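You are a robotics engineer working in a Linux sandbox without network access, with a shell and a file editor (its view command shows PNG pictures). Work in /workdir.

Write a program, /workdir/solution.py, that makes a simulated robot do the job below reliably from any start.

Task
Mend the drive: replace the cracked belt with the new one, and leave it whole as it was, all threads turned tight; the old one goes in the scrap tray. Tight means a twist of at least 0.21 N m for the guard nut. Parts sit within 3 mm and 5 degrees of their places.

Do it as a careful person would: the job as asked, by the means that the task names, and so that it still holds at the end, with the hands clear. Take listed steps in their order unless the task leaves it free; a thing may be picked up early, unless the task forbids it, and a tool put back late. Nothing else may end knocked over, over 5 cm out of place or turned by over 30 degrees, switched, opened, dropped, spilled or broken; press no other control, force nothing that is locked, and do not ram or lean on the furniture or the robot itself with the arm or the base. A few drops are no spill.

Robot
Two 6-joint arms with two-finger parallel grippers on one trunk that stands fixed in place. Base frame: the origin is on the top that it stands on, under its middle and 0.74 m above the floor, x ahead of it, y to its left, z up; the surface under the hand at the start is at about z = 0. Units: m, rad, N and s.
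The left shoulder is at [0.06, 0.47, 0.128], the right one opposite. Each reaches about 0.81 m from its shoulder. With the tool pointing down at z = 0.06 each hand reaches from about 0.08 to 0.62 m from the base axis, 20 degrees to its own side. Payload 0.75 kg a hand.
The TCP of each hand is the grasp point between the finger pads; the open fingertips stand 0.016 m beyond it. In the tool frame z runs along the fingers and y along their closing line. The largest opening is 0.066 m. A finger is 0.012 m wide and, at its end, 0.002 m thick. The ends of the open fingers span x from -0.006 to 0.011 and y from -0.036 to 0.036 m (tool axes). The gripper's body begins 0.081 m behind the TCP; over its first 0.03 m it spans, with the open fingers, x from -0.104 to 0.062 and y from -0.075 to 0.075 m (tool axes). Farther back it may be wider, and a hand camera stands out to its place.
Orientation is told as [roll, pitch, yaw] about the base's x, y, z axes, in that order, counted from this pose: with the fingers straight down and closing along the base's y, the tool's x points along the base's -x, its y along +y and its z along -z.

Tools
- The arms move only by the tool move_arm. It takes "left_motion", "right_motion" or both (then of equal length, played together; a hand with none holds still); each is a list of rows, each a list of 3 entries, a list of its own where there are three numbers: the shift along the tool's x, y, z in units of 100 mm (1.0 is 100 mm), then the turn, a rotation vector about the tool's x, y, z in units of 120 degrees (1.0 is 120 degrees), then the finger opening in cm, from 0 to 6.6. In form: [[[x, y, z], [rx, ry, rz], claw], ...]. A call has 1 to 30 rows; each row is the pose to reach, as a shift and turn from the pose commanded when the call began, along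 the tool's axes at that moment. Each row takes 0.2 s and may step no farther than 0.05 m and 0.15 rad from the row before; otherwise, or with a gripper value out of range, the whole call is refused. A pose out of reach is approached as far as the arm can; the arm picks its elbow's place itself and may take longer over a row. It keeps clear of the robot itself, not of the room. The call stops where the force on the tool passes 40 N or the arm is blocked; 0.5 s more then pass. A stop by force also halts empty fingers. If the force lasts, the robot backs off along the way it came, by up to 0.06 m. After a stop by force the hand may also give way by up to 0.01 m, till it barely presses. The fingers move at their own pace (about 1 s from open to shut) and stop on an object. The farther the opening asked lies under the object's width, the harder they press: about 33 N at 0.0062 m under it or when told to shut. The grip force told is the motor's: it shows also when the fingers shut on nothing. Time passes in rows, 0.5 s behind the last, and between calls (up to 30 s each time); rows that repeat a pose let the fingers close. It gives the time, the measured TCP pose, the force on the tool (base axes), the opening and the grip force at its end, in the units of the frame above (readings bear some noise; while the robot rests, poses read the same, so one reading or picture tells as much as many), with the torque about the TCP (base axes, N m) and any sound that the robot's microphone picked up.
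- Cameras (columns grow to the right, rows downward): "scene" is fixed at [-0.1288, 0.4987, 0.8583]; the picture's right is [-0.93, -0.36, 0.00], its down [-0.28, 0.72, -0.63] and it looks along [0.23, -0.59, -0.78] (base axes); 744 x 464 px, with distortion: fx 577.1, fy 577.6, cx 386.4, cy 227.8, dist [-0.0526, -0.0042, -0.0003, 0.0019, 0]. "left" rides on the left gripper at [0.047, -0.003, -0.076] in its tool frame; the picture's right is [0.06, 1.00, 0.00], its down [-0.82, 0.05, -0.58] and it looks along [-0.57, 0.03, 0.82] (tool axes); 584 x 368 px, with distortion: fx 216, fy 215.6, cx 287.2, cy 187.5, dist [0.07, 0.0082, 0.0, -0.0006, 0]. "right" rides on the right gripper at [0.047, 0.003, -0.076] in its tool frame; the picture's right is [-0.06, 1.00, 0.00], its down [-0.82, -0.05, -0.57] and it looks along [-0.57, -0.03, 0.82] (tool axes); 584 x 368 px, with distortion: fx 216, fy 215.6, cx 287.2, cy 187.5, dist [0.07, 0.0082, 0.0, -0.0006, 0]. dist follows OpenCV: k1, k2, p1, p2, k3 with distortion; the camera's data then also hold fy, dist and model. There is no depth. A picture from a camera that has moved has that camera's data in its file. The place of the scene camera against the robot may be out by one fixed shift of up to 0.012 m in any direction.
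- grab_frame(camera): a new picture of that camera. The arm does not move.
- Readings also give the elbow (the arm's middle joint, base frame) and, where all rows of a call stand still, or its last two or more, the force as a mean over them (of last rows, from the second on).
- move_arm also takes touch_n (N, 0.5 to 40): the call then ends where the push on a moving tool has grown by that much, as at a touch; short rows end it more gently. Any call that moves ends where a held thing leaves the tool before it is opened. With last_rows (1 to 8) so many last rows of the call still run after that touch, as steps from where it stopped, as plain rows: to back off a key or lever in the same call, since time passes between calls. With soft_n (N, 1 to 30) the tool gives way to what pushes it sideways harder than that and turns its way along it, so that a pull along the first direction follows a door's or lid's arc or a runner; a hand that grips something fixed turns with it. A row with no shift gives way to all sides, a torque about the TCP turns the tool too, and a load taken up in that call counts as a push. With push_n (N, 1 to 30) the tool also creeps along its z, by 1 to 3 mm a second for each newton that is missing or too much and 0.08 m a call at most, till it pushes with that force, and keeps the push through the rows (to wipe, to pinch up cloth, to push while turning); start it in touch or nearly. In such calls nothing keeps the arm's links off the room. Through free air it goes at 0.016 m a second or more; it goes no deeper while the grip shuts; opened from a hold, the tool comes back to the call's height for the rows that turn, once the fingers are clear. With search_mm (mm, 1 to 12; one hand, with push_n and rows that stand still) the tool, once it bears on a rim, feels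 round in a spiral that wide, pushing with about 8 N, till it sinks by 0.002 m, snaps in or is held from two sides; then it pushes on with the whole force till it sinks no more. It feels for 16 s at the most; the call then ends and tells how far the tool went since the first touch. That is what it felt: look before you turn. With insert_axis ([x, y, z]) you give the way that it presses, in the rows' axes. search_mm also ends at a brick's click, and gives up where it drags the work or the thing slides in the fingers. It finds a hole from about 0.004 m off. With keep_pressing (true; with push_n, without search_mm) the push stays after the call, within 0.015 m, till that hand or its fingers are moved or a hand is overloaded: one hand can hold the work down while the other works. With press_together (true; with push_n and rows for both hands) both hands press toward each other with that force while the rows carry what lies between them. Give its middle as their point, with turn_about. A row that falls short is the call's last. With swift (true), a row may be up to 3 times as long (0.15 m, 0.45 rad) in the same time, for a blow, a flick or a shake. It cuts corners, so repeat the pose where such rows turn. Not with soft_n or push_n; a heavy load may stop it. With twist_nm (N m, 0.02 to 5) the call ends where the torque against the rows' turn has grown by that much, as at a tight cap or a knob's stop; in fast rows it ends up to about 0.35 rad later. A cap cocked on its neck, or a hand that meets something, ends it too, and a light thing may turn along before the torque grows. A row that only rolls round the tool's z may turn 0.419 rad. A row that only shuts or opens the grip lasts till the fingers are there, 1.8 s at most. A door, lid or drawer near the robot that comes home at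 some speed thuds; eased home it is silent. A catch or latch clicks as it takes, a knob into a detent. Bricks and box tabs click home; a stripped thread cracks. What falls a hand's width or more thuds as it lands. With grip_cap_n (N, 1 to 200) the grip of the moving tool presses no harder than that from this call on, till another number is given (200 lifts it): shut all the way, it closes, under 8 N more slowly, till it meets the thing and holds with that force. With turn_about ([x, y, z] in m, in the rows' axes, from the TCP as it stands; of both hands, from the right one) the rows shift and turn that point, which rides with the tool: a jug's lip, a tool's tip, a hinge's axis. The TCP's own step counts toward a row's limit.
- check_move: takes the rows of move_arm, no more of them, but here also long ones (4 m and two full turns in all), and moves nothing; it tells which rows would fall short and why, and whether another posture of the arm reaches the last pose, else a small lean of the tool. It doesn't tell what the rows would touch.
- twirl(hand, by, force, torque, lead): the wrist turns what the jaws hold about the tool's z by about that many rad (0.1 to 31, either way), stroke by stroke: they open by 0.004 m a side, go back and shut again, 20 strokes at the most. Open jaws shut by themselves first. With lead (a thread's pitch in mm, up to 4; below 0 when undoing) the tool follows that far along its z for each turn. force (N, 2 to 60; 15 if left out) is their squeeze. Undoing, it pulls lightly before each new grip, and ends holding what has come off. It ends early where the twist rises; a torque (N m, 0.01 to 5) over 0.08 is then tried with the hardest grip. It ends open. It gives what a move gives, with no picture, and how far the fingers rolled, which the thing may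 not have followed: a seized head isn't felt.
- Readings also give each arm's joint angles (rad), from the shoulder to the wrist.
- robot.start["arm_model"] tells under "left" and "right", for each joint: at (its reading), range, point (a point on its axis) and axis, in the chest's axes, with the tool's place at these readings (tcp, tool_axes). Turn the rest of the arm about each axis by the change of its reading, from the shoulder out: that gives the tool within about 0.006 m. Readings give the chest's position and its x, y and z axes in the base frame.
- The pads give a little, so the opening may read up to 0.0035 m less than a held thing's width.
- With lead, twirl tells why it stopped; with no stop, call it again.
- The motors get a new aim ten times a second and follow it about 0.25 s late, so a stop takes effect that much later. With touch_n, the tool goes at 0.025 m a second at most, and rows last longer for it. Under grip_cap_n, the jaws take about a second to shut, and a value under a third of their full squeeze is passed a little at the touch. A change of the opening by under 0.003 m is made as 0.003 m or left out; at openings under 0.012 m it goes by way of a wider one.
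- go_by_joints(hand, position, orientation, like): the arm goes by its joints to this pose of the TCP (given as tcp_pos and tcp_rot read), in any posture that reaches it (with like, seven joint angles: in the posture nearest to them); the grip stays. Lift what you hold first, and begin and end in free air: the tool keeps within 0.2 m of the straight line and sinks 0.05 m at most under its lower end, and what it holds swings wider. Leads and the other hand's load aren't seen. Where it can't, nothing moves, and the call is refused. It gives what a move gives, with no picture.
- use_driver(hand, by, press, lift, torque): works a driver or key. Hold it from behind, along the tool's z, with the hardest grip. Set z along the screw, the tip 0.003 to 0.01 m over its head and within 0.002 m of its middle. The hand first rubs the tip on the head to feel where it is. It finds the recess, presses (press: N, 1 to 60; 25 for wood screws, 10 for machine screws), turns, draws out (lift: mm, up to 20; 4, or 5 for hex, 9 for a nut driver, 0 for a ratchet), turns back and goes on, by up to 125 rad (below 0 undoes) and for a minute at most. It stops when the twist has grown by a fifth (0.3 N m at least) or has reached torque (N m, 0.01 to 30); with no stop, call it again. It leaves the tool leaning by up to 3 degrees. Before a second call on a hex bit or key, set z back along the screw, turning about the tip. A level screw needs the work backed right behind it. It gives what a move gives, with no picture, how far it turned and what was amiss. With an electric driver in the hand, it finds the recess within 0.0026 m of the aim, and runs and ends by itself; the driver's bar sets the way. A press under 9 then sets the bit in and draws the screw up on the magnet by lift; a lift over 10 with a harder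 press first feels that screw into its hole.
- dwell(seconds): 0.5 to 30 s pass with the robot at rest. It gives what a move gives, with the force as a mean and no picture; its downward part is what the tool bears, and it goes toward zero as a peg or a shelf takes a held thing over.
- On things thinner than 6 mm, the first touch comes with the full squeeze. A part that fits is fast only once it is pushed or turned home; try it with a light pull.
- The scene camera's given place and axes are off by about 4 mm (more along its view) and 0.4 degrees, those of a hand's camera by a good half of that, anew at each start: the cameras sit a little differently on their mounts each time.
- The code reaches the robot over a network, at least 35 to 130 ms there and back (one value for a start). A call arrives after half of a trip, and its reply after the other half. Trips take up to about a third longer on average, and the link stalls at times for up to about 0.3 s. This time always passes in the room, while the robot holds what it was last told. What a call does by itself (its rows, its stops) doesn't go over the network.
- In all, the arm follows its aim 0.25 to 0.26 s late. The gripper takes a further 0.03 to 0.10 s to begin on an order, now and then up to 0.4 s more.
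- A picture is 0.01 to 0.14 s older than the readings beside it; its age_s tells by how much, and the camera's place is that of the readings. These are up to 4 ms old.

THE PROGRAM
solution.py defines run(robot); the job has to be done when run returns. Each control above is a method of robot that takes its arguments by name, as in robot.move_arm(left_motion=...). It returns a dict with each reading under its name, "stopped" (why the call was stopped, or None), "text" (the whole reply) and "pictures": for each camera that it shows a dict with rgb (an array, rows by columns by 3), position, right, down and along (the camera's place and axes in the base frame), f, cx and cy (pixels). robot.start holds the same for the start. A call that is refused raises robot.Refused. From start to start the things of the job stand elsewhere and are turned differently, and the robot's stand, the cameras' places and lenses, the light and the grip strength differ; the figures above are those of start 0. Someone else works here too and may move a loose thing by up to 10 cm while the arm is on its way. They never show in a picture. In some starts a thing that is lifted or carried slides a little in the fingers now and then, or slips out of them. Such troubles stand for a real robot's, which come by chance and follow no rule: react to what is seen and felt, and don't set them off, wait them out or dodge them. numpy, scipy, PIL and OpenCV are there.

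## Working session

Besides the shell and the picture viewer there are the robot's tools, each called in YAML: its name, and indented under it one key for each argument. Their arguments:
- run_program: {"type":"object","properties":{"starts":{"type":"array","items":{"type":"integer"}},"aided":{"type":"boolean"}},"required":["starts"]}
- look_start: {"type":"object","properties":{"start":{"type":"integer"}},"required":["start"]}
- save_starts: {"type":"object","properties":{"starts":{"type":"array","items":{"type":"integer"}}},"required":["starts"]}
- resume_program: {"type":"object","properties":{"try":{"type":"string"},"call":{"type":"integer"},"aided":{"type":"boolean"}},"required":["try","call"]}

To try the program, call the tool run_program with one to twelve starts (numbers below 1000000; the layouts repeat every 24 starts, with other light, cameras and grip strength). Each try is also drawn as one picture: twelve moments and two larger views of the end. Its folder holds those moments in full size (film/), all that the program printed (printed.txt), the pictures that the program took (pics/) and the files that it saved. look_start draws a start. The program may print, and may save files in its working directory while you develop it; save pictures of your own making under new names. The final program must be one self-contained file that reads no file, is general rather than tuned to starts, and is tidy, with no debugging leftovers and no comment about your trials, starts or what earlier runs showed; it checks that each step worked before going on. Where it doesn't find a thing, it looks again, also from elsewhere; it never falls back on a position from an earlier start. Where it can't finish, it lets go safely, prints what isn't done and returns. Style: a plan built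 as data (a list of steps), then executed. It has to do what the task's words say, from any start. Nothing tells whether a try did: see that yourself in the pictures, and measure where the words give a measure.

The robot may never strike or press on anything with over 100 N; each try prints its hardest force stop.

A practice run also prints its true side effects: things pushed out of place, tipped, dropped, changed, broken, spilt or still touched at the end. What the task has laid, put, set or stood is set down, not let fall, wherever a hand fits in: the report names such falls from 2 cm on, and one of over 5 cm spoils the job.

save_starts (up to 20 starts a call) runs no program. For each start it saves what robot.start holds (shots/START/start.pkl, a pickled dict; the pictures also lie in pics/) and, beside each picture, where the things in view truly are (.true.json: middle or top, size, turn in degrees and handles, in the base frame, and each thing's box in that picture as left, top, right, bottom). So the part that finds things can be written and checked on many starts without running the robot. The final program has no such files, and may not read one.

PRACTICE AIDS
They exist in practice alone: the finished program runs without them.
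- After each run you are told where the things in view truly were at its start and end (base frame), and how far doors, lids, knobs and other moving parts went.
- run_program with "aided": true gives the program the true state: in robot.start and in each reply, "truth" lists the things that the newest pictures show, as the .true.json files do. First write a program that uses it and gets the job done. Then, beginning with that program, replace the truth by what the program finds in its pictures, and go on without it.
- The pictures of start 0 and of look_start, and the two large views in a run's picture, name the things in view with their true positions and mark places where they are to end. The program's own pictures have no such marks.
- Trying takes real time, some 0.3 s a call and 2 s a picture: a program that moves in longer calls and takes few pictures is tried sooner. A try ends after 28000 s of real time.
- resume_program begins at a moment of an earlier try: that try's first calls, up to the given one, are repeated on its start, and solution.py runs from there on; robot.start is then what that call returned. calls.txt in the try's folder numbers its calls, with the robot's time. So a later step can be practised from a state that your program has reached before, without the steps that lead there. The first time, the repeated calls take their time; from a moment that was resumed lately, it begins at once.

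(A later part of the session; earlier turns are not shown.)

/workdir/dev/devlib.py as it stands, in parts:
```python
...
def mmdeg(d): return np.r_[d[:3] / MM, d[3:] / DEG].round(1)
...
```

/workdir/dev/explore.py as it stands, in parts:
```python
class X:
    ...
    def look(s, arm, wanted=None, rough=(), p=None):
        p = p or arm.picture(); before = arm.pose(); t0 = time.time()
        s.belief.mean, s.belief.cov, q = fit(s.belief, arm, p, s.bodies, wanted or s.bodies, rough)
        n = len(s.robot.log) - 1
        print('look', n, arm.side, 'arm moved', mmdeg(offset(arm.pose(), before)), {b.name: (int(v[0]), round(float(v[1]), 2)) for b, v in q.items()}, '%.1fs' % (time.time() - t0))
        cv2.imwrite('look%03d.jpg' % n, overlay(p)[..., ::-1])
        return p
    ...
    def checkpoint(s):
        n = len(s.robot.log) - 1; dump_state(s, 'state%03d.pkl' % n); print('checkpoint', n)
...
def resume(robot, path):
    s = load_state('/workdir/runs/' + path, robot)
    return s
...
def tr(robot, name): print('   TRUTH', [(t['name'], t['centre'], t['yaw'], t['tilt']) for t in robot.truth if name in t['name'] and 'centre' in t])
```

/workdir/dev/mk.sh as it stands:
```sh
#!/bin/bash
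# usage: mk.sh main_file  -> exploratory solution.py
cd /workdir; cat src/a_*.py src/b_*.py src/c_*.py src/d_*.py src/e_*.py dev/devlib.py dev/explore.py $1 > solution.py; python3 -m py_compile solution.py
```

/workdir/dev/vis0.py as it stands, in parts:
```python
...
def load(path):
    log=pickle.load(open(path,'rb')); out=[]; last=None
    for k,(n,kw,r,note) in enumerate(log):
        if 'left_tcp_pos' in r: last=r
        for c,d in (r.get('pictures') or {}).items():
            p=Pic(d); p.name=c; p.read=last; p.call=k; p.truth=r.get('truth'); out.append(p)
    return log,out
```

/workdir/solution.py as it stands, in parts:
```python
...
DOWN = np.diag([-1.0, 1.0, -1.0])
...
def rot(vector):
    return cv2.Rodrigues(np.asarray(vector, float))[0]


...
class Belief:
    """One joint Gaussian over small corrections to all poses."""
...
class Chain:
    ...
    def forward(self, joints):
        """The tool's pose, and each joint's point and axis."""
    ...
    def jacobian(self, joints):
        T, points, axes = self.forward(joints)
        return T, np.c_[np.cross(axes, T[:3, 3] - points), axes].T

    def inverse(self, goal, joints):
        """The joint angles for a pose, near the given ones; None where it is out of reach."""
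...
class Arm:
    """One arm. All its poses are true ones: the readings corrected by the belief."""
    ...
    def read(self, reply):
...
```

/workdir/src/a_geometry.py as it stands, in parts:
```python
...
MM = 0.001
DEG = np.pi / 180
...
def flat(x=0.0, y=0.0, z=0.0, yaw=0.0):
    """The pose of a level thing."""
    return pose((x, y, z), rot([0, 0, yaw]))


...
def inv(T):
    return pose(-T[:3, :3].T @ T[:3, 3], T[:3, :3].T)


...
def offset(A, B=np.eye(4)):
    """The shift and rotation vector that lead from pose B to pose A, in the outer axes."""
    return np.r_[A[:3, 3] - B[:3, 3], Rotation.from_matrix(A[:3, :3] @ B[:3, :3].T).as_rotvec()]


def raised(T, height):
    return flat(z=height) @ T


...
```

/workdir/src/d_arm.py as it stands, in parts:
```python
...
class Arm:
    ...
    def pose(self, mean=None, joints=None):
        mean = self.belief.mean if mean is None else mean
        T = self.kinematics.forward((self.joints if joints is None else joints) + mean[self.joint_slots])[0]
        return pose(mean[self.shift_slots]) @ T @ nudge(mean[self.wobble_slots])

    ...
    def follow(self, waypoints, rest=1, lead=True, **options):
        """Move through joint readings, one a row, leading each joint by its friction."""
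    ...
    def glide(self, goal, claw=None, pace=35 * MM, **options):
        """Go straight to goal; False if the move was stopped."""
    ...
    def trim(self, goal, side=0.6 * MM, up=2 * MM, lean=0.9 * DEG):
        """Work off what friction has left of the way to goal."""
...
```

View /workdir/pics/m.png

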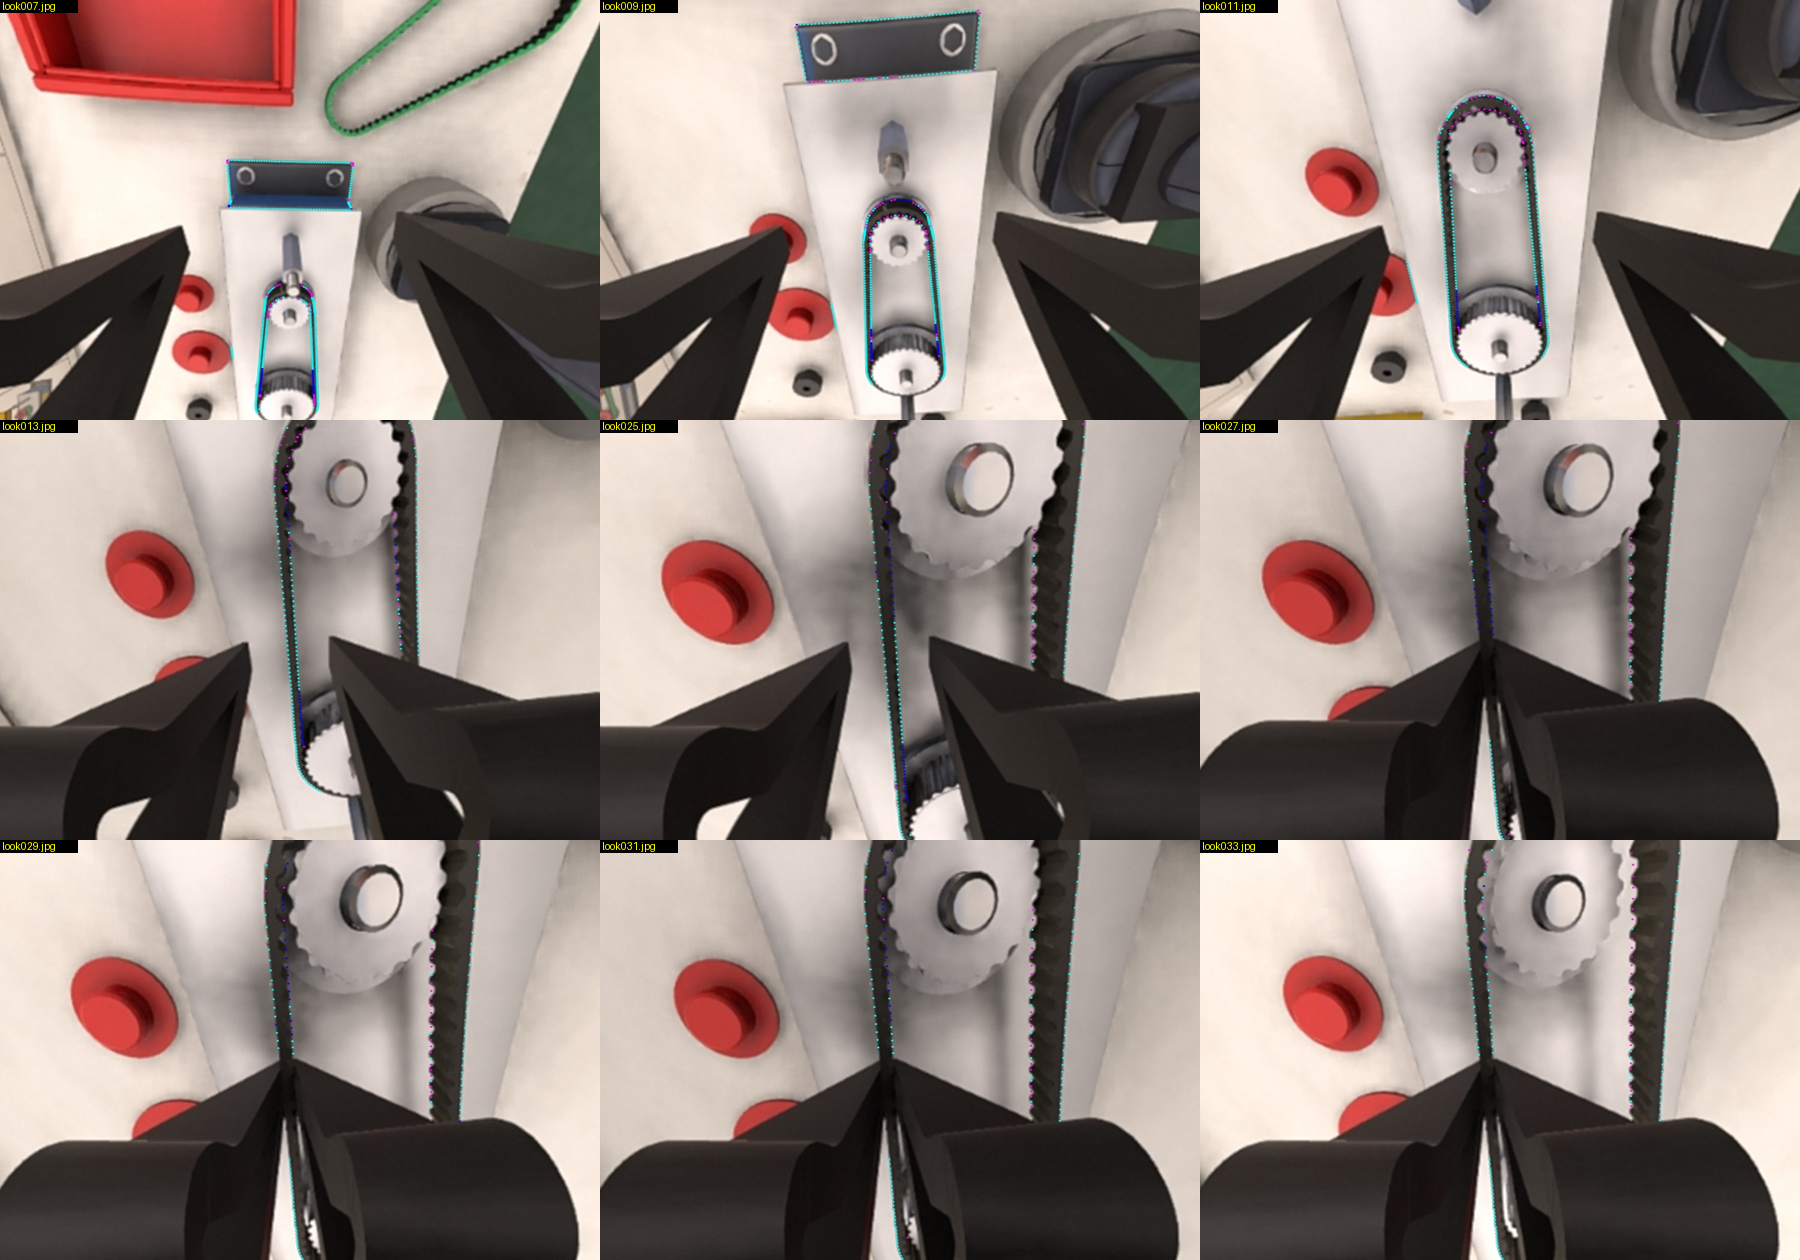

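```bash
cd /workdir; cat > dev/m8.py <<'E'
def main(robot):
    s = resume(robot, '013_start0/state036.pkl'); a = s.far; B = s.belief; old = s.old
    def goal(x, y, z, yaw=0): return s.drive.pose() @ flat(x * MM, y * MM, z * MM, yaw * DEG) @ inv(inv(a.pose()) @ old.pose())
    def where(tag): print(tag, mmdeg(offset(inv(s.drive.pose()) @ old.pose())), a.force, a.gap)
    for x, y, yaw, search in ((0, 0, 0, 0), (2, 0, 0, 0), (-2, 0, 0, 0), (0, 2, 0, 0), (0, -2, 0, 0), (0, 0, 2, 0), (3, 2, 0, 1), (-2, -3, 1, 1)):
        print('=====', x, y, yaw, search)
        a.glide(goal(x, y, 95, yaw)); a.glide(goal(x, y, 79, yaw), pace=.005); a.trim(goal(x, y, 79, yaw), side=.8 * MM); where('above')
        if search:
            a.follow([a.joints] * 2, push_n=8, search_mm=5); where('searched')
        else:
            a.glide(goal(x, y, 66, yaw), pace=.002); where('down')
            if (inv(s.drive.pose()) @ old.pose())[2, 3] < .070: a.glide(goal(x, y, 55, yaw), pace=.002); where('down')
        s.look(a, [old]); tr(robot, 'cracked')
        a.glide(raised(a.pose(), .03), pace=.005)
    s.checkpoint()
E
dev/mk.sh dev/m8.py; tail -1 runs/013_start0/calls.txt
```

```text
230 360.1 s grab_frame
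```

resume_program:
  try: "013_start0"
  call: 230
  aided: true

```text
start 0: the program ran to its end; ended at 454 s after 58 calls; force stops 0; side effects: drive belt old is still touched; picture: runs/014_start0/film.png
truly, at the start (base frame, m): new belt middle [0.023, -0.132, 0.008], turned 31.0 degrees; belt guard middle [0.12, 0.1, 0.11], turned -90.0 degrees; guard nut middle [0.12, 0.212, 0.117], turned -90.0 degrees; guard nut middle [0.12, -0.012, 0.117], turned -90.0 degrees; scrap tray top [0.195, -0.22, 0.008], turned 90.0 degrees; leaflet middle [0.397, 0.025, 0.133], turned -89.0 degrees; scrap tray middle [0.195, -0.22, 0.023], turned -90.0 degrees
truly, at the end (base frame, m): large toothed pulley middle [0.12, 0.152, 0.063], turned -86.0 degrees; small toothed pulley middle [0.12, 0.04, 0.063], turned -96.0 degrees; new belt middle [0.023, -0.132, 0.008], turned 31.0 degrees; belt guard middle [0.339, 0.359, 0.02], turned 0.0 degrees; large pulley flange middle [0.215, 0.149, 0.009], turned -91.0 degrees; guard nut middle [0.09, 0.317, 0.009], turned 161.0 degrees; small pulley flange middle [0.216, 0.069, 0.009], turned -90.0 degrees; guard nut middle [0.224, 0.234, 0.009], turned 170.0 degrees; cracked belt middle [0.12, 0.103, 0.1], turned -89.0 degrees; scrap tray top [0.195, -0.22, 0.008], turned 90.0 degrees; leaflet middle [0.429, 0.033, 0.133], turned -96.0 degrees; scrap tray middle [0.195, -0.22, 0.023], turned -90.0 degrees
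arm moved [0. 0. 0. 0. 0. 0.] {'old': (589, 0.88)} 0.1s
   TRUTH [('cracked belt', [0.12, 0.103, 0.08], -90.0, 0)]
===== 2 0 0 0
above [ 2.3  0.3 79.6  0.2 -0.  -0. ] [ 0.5 13.1  0.9] 0.0021
down [ 1.6  0.3 70.6 -0.1  0.9  0.1] [-0.2  8.7  3.1] 0.0023
look 12 right arm moved [0. 0. 0. 0. 0. 0.] {'old': (578, 0.85)} 0.1s
   TRUTH [('cracked belt', [0.121, 0.1, 0.079], -90.0, 1)]
===== -2 0 0 0
above [-2.   0.3 79.4 -0.  -0.4  0. ] [ -2.1 -11.1  -1.7] 0.0021
down [-3.9 -0.2 73.4  0.2  0.7  0.1] [ 2.2 10.1  7.7] 0.0021
look 20 right arm moved [0. 0. 0. 0. 0. 0.] {'old': (594, 0.84)} 0.1s
   TRUTH [('cracked belt', [0.12, 0.105, 0.081], -90.0, 0)]
===== 0 2 0 0
above [ 0.3  2.3 80.7  0.1  0.1  0. ] [ 2.4 13.1  2. ] 0.0021
down [ 0.2 -0.4 65.7 -0.3  0.2 -0. ] [ 1.2  0.5 -0.8] 0.0021
down [ 0.1 -0.1 63.4 -0.2  0.3  0.1] [-2.  -1.1  5.3] 0.0021
look 26 right arm moved [0. 0. 0. 0. 0. 0.] {'old': (559, 0.71)} 0.1s
   TRUTH [('cracked belt', [0.121, 0.102, 0.07], -90.0, 0)]
===== 0 -2 0 0
above [-0.6 -2.3 78.8 -0.   0.1  0.1] [ 1.8 13.   0.8] 0.0021
down [-0.4 -1.2 71.7  0.2  0.4 -0.1] [ 2.  11.2  2. ] 0.0021
look 31 right arm moved [0. 0. 0. 0. 0. 0.] {'old': (559, 0.89)} 0.1s
   TRUTH [('cracked belt', [0.119, 0.102, 0.079], -90.0, 1)]
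===== 0 0 2 0
above [-0.7 -0.  77.2 -0.   0.   1.7] [ 1.6 10.7  2.5] 0.0021
down [ 0.5  0.6 73.   0.3  0.7  2. ] [ 1.1 12.9  4.7] 0.0021
look 45 right arm moved [0. 0. 0. 0. 0. 0.] {'old': (564, 0.87)} 0.1s
   TRUTH [('cracked belt', [0.121, 0.101, 0.08], -88.0, 0)]
===== 3 2 0 1
above [ 2.8  1.5 79.8 -0.2  0.3 -0.4] [-0.4  4.  -1.6] 0.0021
   [50 move_arm] the right tool went since the first touch: [0.0016, 0.0025, -0.0034] | stopped in row 3 (right hand): it sank and bears again, or is held from two sides; the commanded pose is now the measured one
searched [-2.1  3.3 70.  -1.2  2.4  0.3] [ 2.   7.7 10.7] 0.0025
look 51 right arm moved [0. 0. 0. 0. 0. 0.] {'old': (569, 0.26)} 0.2s
   TRUTH [('cracked belt', [0.124, 0.103, 0.079], -89.0, 5)]
===== -2 -3 1 1
above [-2.5 -2.5 77.3 -0.   0.2  1.1] [ 0.9 13.2  2. ] 0.0021
   [56 move_arm] the right tool went since the first touch: [0.0019, -0.0048, -0.0201] | stopped in row 3 (right hand): it sank and bears again, or is held from two sides; the commanded pose is now the measured one
searched [ 0.3 -0.8 55.6 -0.8  1.5  0.6] [1.5 8.9 8.1] 0.0021
look 57 right arm moved [0. 0. 0. 0. 0. 0.] {'old': (487, 0.5)} 0.1s
   TRUTH [('cracked belt', [0.12, 0.101, 0.064], -89.0, 1)]
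checkpoint 58
```

```bash
cd /workdir; r=$(ls -d runs/* | tail -1); echo $r; cat $r/printed.txt | cut -c1-330 | grep -v ^look | head -30
```

```text
runs/014_start0
===== 0 0 0 0
above [ 0.5 -0.5 77.5 -0.  -0.4  0.2] [ 0.3 -6.2 -2.6] 0.0021
down [-1.4 -0.3 72.3  0.   0.4 -0. ] [0.1 3.7 0.5] 0.0021
   TRUTH [('cracked belt', [0.12, 0.103, 0.08], -90.0, 0)]
===== 2 0 0 0
above [ 2.3  0.3 79.6  0.2 -0.  -0. ] [ 0.5 13.1  0.9] 0.0021
down [ 1.6  0.3 70.6 -0.1  0.9  0.1] [-0.2  8.7  3.1] 0.0023
   TRUTH [('cracked belt', [0.121, 0.1, 0.079], -90.0, 1)]
===== -2 0 0 0
above [-2.   0.3 79.4 -0.  -0.4  0. ] [ -2.1 -11.1  -1.7] 0.0021
down [-3.9 -0.2 73.4  0.2  0.7  0.1] [ 2.2 10.1  7.7] 0.0021
   TRUTH [('cracked belt', [0.12, 0.105, 0.081], -90.0, 0)]
===== 0 2 0 0
above [ 0.3  2.3 80.7  0.1  0.1  0. ] [ 2.4 13.1  2. ] 0.0021
down [ 0.2 -0.4 65.7 -0.3  0.2 -0. ] [ 1.2  0.5 -0.8] 0.0021
down [ 0.1 -0.1 63.4 -0.2  0.3  0.1] [-2.  -1.1  5.3] 0.0021
   TRUTH [('cracked belt', [0.121, 0.102, 0.07], -90.0, 0)]
===== 0 -2 0 0
above [-0.6 -2.3 78.8 -0.   0.1  0.1] [ 1.8 13.   0.8] 0.0021
down [-0.4 -1.2 71.7  0.2  0.4 -0.1] [ 2.  11.2  2. ] 0.0021
   TRUTH [('cracked belt', [0.119, 0.102, 0.079], -90.0, 1)]
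===== 0 0 2 0
above [-0.7 -0.  77.2 -0.   0.   1.7] [ 1.6 10.7  2.5] 0.0021
down [ 0.5  0.6 73.   0.3  0.7  2. ] [ 1.1 12.9  4.7] 0.0021
   TRUTH [('cracked belt', [0.121, 0.101, 0.08], -88.0, 0)]
===== 3 2 0 1
above [ 2.8  1.5 79.8 -0.2  0.3 -0.4] [-0.4  4.  -1.6] 0.0021
   [50 move_arm] the right tool went since the first touch: [0.0016, 0.0025, -0.0034] | stopped in row 3 (right hand): it sank and bears again, or is held from two sides; the commanded pose is now the measured one
searched [-2.1  3.3 70.  -1.2  2.4  0.3] [ 2.   7.7 10.7] 0.0025
   TRUTH [('cracked belt', [0.124, 0.103, 0.079], -89.0, 5)]
```

```bash
cd /workdir; cat > dev/an3.py <<'E'
import sys,pickle
exec(open('/workdir/solution.py').read())
side=sys.argv[1]; log=[]
for r in sys.argv[2:]:
    l=pickle.load(open('runs/'+r+'/log.pkl','rb')); log+=l[1:] if log else l
st=log[0][2]
class R: start=st
a=Arm(R,Belief(),side); K=a.kinematics
C=pose(st[side+'_tcp_pos'],DOWN); q0=a.joints; c0=K.inverse(C,q0)
for i,(n,kw,r) in enumerate(log[1:],1):
    if side+'_motion' not in kw: continue
    w=kw[side+'_motion'][-1]; C=C@pose(np.array(w[0])/10,rot(np.array(w[1])*120*DEG)); a.read(r); c=K.inverse(C,a.joints)
    if 'now the measured' in r['text']: C=K.forward(a.joints)[0]; c=a.joints
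    tau=K.jacobian(a.joints)[1].T@np.r_[a.force,a.torque]
    f=lambda v:' '.join('%6.0f'%(x*1000) for x in v)
    print('%3d %2d'%(i,len(kw[side+'_motion'])),'dcmd',f(c-c0),'| dq',f(a.joints-q0),'| lag',f(c-a.joints),'| tau',' '.join('%5.2f'%x for x in tau)); q0,c0=a.joints,c
print(a.joints)
E
python3 dev/an3.py right 010_start0 011_start0 012_start0 013_start0 014_start0
```

```text
  1  9 dcmd   -184   -788    904      5   -123   -187 | dq   -179   -797    913      4   -128   -180 | lag     -5     -3      8      2    -12    -11 | tau  0.18  0.02 -1.38  0.22 -0.93  0.03
198 18 dcmd    479    206     21    -13   -233  -1099 | dq    479    189     36    -19   -230  -1090 | lag     -5     15     -7      8    -16    -20 | tau -0.08  0.11  0.70 -0.12  0.50  0.02
200  7 dcmd     77    464   -468     19     23     74 | dq     73    468   -471     19     19     63 | lag     -1     11     -4      8    -12     -9 | tau -0.32  0.58  2.02 -0.22  1.14 -0.04
202  5 dcmd     31    223   -218     -9    -71    124 | dq     32    223   -210     -9    -72    119 | lag     -2     11    -12      8    -11     -5 | tau -0.32  0.67  2.11 -0.09  1.49 -0.01
204  3 dcmd     21    249   -353     -6    111     31 | dq     20    236   -327     -3     96     28 | lag     -1     24    -38      6      3     -3 | tau -0.42  1.71  2.96 -0.15  1.98 -0.05
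206  3 dcmd    -40    190   -256     -2     59     56 | dq    -37    163   -199     -1     29     53 | lag     -4     51    -94      4     33      0 | tau  0.24  1.55  2.80  0.11  2.30  0.02
208  6 dcmd     -2      2    128     11   -122     -9 | dq     -6     30     61      0    -91     -3 | lag     -1     23    -26     15      2     -6 | tau  0.47 -1.98 -1.30  0.11 -0.24 -0.00
209  2 dcmd      4    -24     43      3    -19      2 | dq     -0     -2     29      3    -16     -0 | lag      3      1    -13     15     -2     -3 | tau  0.29 -5.39 -4.58 -0.10 -1.85 -0.01
210  2 dcmd      4    -13      3      2      3      2 | dq      4     -1      1      3      9      5 | lag      3    -11    -10     13     -8     -6 | tau -0.24  0.29  0.42 -0.14  0.25 -0.00
211  2 dcmd     -1     -6     -9      0      4     -3 | dq      0     -2      3      2     -4     -1 | lag      2    -16    -22     12      0     -7 | tau  0.22  0.45  0.19  0.04 -0.08  0.02
212  2 dcmd     -1     -6     -8     -1      5     -3 | dq      1      2    -28     -0     21      0 | lag     -0    -24     -2     11    -16    -10 | tau -0.14  1.60  1.73  0.00  0.95 -0.01
213  2 dcmd     -2    -12     20     -0    -15     -3 | dq     -0     -9     35      0    -30     -7 | lag     -3    -27    -18     11     -0     -6 | tau -0.29 -0.72 -2.68 -0.13 -2.45  0.03
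214  2 dcmd     -2     -5     -7     -1      7      0 | dq      0     -6      1     -0      2      1 | lag     -5    -25    -25     11      4     -7 | tau  0.55  0.37 -1.33  0.18 -1.72 -0.01
215  2 dcmd     -2     -0     -8     -0      5     -0 | dq     -3     -0    -18     -0     18      1 | lag     -5    -26    -16     10     -9     -9 | tau  0.07  1.58  0.86 -0.03  0.02 -0.02
216  2 dcmd      1     -1      5     -1     -8      1 | dq     -1     -2      5      2    -12     -1 | lag     -3    -24    -15      8     -5     -7 | tau  0.71 -0.89 -2.47  0.20 -2.16  0.03
217  2 dcmd      1     -4     11     -1     -6      1 | dq     -0     -1      1      0     -0     -0 | lag     -2    -28     -5      7    -10     -6 | tau  0.28 -0.52 -2.11  0.08 -1.95  0.05
218  2 dcmd      1     -4     10     -1     -5      1 | dq      0     -2     18     -2    -11      1 | lag     -1    -30    -14      7     -4     -5 | tau -0.01 -0.88 -2.72  0.02 -2.39 -0.02
220  1 dcmd      0      0     -0     -0      0      0 | dq     -0     -1     -0      0      1     -0 | lag     -1    -29    -14      7     -5     -5 | tau  0.30 -0.25 -1.64  0.13 -1.70 -0.05
222  3 dcmd     -0     -1    -24      0     19      0 | dq     -1     -1    -20      2     18     -1 | lag     -1    -30    -17      5     -4     -4 | tau  0.03  0.61 -0.66 -0.01 -1.08 -0.01
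224  3 dcmd     -0     -1    -15     -0     16      0 | dq      0     -0     -6      0     10      0 | lag     -1    -30    -27      5      2     -4 | tau  0.19  2.20  1.31  0.04  0.14  0.03
226  6 dcmd     -0      2    -33     -0     33      0 | dq     -1     -0    -30      2     30     -1 | lag     -1    -28    -30      3      5     -3 | tau  0.33  1.19  0.16  0.14 -0.57  0.03
228  9 dcmd      0     45    -85     -0     75      1 | dq     -0      4    -93     -6     85     -0 | lag     -1     12    -21      9     -5     -2 | tau  0.40  1.65  2.87  0.12  2.41 -0.03
231  2 dcmd      7     15    -15     -9      4     -1 | dq      5     10     -4     -8     -1      4 | lag      2     17    -33      8      1     -7 | tau -0.25  1.11  2.01 -0.03  1.81 -0.03
232  6 dcmd      0    -26     80     -0    -67    -10 | dq      1      1     76     -1    -71     -7 | lag      1     -9    -29      9      5    -10 | tau -0.29 -1.17 -2.36 -0.08 -1.95  0.03
233  2 dcmd     -1     -1    -16      0     14      1 | dq     -0      1    -23      0     22     -1 | lag      0    -12    -22      9     -3     -9 | tau -0.61  1.56  1.82 -0.15  1.13 -0.02
234  8 dcmd     -6    -24     56      5    -53      8 | dq     -0     -9     35      1    -40      4 | lag     -6    -26     -1     13    -17     -5 | tau  0.25 -0.23 -0.67  0.01 -0.55 -0.04
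236  9 dcmd     -0     54   -150     -1    125     -6 | dq     -2      6   -103      3     92     -1 | lag     -3     22    -47      9     16    -10 | tau -0.13  0.32  0.76 -0.04  0.72  0.01
237  2 dcmd      4    -30     56     -7    -24     -1 | dq      0      0     27     -2     -5     -6 | lag      1     -9    -18      4     -3     -5 | tau -0.46 -0.95 -1.86 -0.10 -1.61  0.02
238  5 dcmd      4    -37     76     -2    -68     12 | dq      5     -7     59     -5    -57     12 | lag     -0    -39     -1      6    -13     -6 | tau  0.16 -0.42 -2.51  0.04 -2.60 -0.02
239  2 dcmd     -3     -6      9      2     -6     -5 | dq      0    -10     15     -0     -8      0 | lag     -3    -35     -6      8    -11    -11 | tau  0.18 -0.91 -2.74  0.02 -2.54 -0.01
240  2 dcmd     -3      2     -4      2      1     -5 | dq     -3     -1     -0      0     -1     -6 | lag     -3    -32    -10     10     -9     -9 | tau  0.71 -0.76 -2.62  0.19 -2.49 -0.01
241  9 dcmd     -2      9     50      3    -47      1 | dq     -2    -15     60      7    -58     -4 | lag     -3     -8    -19      7      2     -5 | tau  0.79 -2.01 -2.63  0.31 -1.68 -0.02
243  9 dcmd     -0     36   -140     -0    120     -4 | dq     -1     23   -147     -2    130      1 | lag     -3      5    -12      9     -7     -9 | tau  0.13  1.82  2.89  0.10  2.35 -0.02
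244  2 dcmd     10     34    -41     -7     17     10 | dq      6     20    -17     -2      3      5 | lag      1     19    -35      3      7     -5 | tau -0.29  2.18  3.07 -0.05  2.37 -0.03
245  6 dcmd     -8      2     70     -1    -59     -7 | dq     -3      3     59     -7    -57     -3 | lag     -4     18    -24      9      5    -10 | tau -0.26 -0.30  0.39 -0.05  0.67  0.02
246  2 dcmd      2     -1     -5      3      5      2 | dq     -0      3     -5      1      4      2 | lag     -1     14    -24     10      6     -9 | tau -0.16  0.21  0.81  0.02  0.82  0.00
247  2 dcmd      2     -2     -2      2      3      1 | dq      1      0     -2      5      8     -1 | lag      0     12    -24      7      1     -6 | tau -0.70  1.66  2.80 -0.23  2.27 -0.01
248  2 dcmd      1      2    -10     -1      3      1 | dq      0      6    -21     -1     12      0 | lag      0      8    -14      8     -7     -6 | tau  0.34  1.25  2.49  0.13  2.21  0.02
249  9 dcmd      2    -43     73      2    -64      3 | dq      2    -18     54     -2    -55      1 | lag      0    -17      5     11    -17     -4 | tau -0.45 -4.15 -3.71 -0.18 -1.50 -0.06
251  9 dcmd     -0     58   -156     -1    128     -7 | dq     -0     22   -115      2    103      0 | lag      0     19    -35      8      8    -11 | tau -0.16  2.02  3.13 -0.08  2.62  0.03
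252  2 dcmd    -12    -56     58     -1    -27     -5 | dq     -8     -5     36     -1    -17     -8 | lag     -4    -32    -13      7     -2     -8 | tau  0.16 -1.58 -3.09  0.08 -2.78 -0.01
253  3 dcmd      9    -25     71      1    -60     10 | dq      3    -26     72     -2    -59      4 | lag      2    -31    -14     10     -2     -2 | tau -0.34 -1.39 -2.96 -0.14 -2.55 -0.01
254 10 dcmd     -1     20     43      5    -44      1 | dq      2     -4     58      8    -55      3 | lag     -0     -7    -29      7      9     -4 | tau -0.62  0.32  0.00 -0.25 -0.24 -0.02
255  8 dcmd     -7     29     19    -10    -25     -8 | dq      0     -1     10     -2    -11     -3 | lag     -7     24    -20     -0     -5    -10 | tau  0.93 -2.63 -1.03  0.46  0.55  0.12
257  9 dcmd     -0      8   -133      0    117     -1 | dq     -3     18   -113     -7    104     -4 | lag     -4     13    -40      7      8     -7 | tau -0.13  1.36  2.26  0.02  1.80  0.01
258  2 dcmd     14    -12    -19      7     19     16 | dq      8      1    -25      4     23     17 | lag      1      1    -34     10      4     -7 | tau -0.39  0.80  0.45 -0.19  0.06 -0.01
259  5 dcmd     -1    -45     96     -2    -76    -12 | dq      0    -12     74      0    -66     -8 | lag      0    -32    -12      8     -5    -12 | tau -0.11 -0.73 -2.58 -0.07 -2.51  0.03
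260  9 dcmd     -2     -2     46     -3    -42      8 | dq     -1     -9     40     -2    -36      4 | lag     -1    -25     -6      8    -10     -7 | tau -0.32 -1.38 -2.67 -0.09 -2.11  0.01
262  9 dcmd     -0     53   -147     -0    124     -7 | dq     -0     15   -130      0    114     -9 | lag     -1     12    -23      7     -1     -5 | tau  0.25  1.45  2.57  0.14  2.23 -0.02
263  2 dcmd     -6     10     15      4    -17    -33 | dq     -3      4     13     -1    -18    -28 | lag     -4     18    -21     12      0    -10 | tau -0.73 -1.33 -0.87 -0.29 -0.21  0.05
264  6 dcmd     -0    -26     73      3    -53     -5 | dq     -2      1     73      3    -58     -7 | lag     -3     -9    -22     13      5     -8 | tau  0.72 -1.85 -2.69  0.24 -2.01  0.04
265  2 dcmd      1      0    -14     -1     10      2 | dq     -0      1     -9      0     15      1 | lag     -1    -10    -27     12      0     -6 | tau -0.24  1.87  1.88 -0.06  1.02  0.00
266  2 dcmd      2      4    -17     -1      5      2 | dq     -0     -1    -12      2      6     -0 | lag      1     -5    -32     10     -1     -5 | tau -0.31  1.45  1.84 -0.16  1.23 -0.03
267  2 dcmd      1      0     -0     -1     -5      2 | dq      1     -1     -0     -0    -11     -1 | lag      1     -3    -32      8      6     -2 | tau -0.47 -0.50 -1.11 -0.12 -0.94  0.02
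268  2 dcmd      1     -8     17     -1     -7      2 | dq      0     -0     17     -1    -11      0 | lag      1    -10    -32      8     10     -1 | tau  0.36 -1.30 -2.62  0.18 -2.22  0.00
269  2 dcmd      0     -3     -3     -1      5      1 | dq     -0     -1      2      1      0     -0 | lag      2    -12    -37      6     15      1 | tau -0.60  1.29  0.49 -0.18 -0.27 -0.02
270  2 dcmd      0     -1     -7     -1      7      2 | dq      0      0     -7      0     11      0 | lag      2    -13    -36      4     11      2 | tau -0.01  1.63  1.54  0.05  0.76 -0.02
271  2 dcmd      0      2     -8     -1      2      1 | dq      1     -2    -22     -2     15      7 | lag      2    -10    -22      5     -2     -4 | tau  0.03  1.68  1.92  0.05  1.22  0.01
272  2 dcmd     -0     -3     19      0    -15     -2 | dq     -0     -0     12     -0    -14      0 | lag      2    -13    -16      5     -2     -6 | tau -0.23 -1.12 -1.50 -0.07 -1.05 -0.05
273  2 dcmd      0     -4     13      0     -6     -2 | dq      0      2      9      0     -7      1 | lag      2    -19    -12      5     -1     -9 | tau -0.09 -1.66 -2.67 -0.03 -2.07 -0.02
274  8 dcmd     -1    -13     49     -1    -43     -5 | dq     -0    -24     59     -3    -47     -4 | lag      1     -9    -23      7      3     -9 | tau  0.33 -2.76 -3.62  0.19 -2.25  0.02
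276  9 dcmd     -0     56   -154     -0    127     -1 | dq      0     22   -125     -2    111     -4 | lag      0     26    -52      9     19     -7 | tau  0.12  1.54  2.79  0.10  2.41  0.01
277  2 dcmd     -8    -58     70      8    -36     40 | dq     -4      1     31      4    -12     32 | lag     -3    -33    -13     13     -5      1 | tau  0.25 -0.63 -2.60  0.05 -2.73 -0.03
278  3 dcmd      2    -28     80     -0    -70      2 | dq      1    -29     83      4    -72     10 | lag     -2    -32    -15      8     -3     -7 | tau  0.31 -1.00 -2.88  0.02 -2.61 -0.02
279  2 dcmd     -1      2     -3     -2      2     -5 | dq     -1     -2      3     -0     -3     -1 | lag     -2    -28    -21      7      2    -11 | tau  0.50  0.77 -0.29  0.17 -0.80  0.03
280  3 dcmd     -9     16     79     16    -82    -13 | dq    -11    -12     58     23    -80    -24 | lag      0      0      0      0      0      0 | tau -0.41 -5.86 -4.43  0.11 -1.17 -0.09
282  9 dcmd     -0     40   -123      0    110      5 | dq      0     19    -95     -4     95      2 | lag     -0     20    -28      4     16      4 | tau  0.19  1.04  2.54  0.09  2.29 -0.03
283  2 dcmd     26     43   -109    -27     85      7 | dq     27     54   -131    -26     99     13 | lag     -1      9     -6      3      2     -3 | tau -0.17  0.47  0.88 -0.04  0.85 -0.04
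284  6 dcmd    -12    -62    118      6    -89    -12 | dq     -6    -26    109      2    -91     -8 | lag     -7    -27      2      7      5     -7 | tau  0.49 -1.88 -3.20  0.12 -2.61 -0.00
285  2 dcmd      1     -3      1     -0      5      1 | dq     -0      0     -0      0      2     -0 | lag     -6    -30      3      6      7     -5 | tau  0.43 -1.58 -3.07  0.09 -2.67  0.01
286  3 dcmd     -4    -13    151     10   -139      5 | dq    -10    -43    154     16   -132      0 | lag      0      0      0      0      0      0 | tau -0.22 -4.74 -4.14 -0.04 -1.54  0.03
288  9 dcmd      0      3   -114     -0    106      2 | dq     -0     -0   -120      2    114     -0 | lag      0      3      6     -2     -8      2 | tau -0.31  1.97  2.82 -0.08  2.01  0.00
[1.44002472 0.80603139 0.70594394 0.00222984 1.55323627 0.03408816]
```

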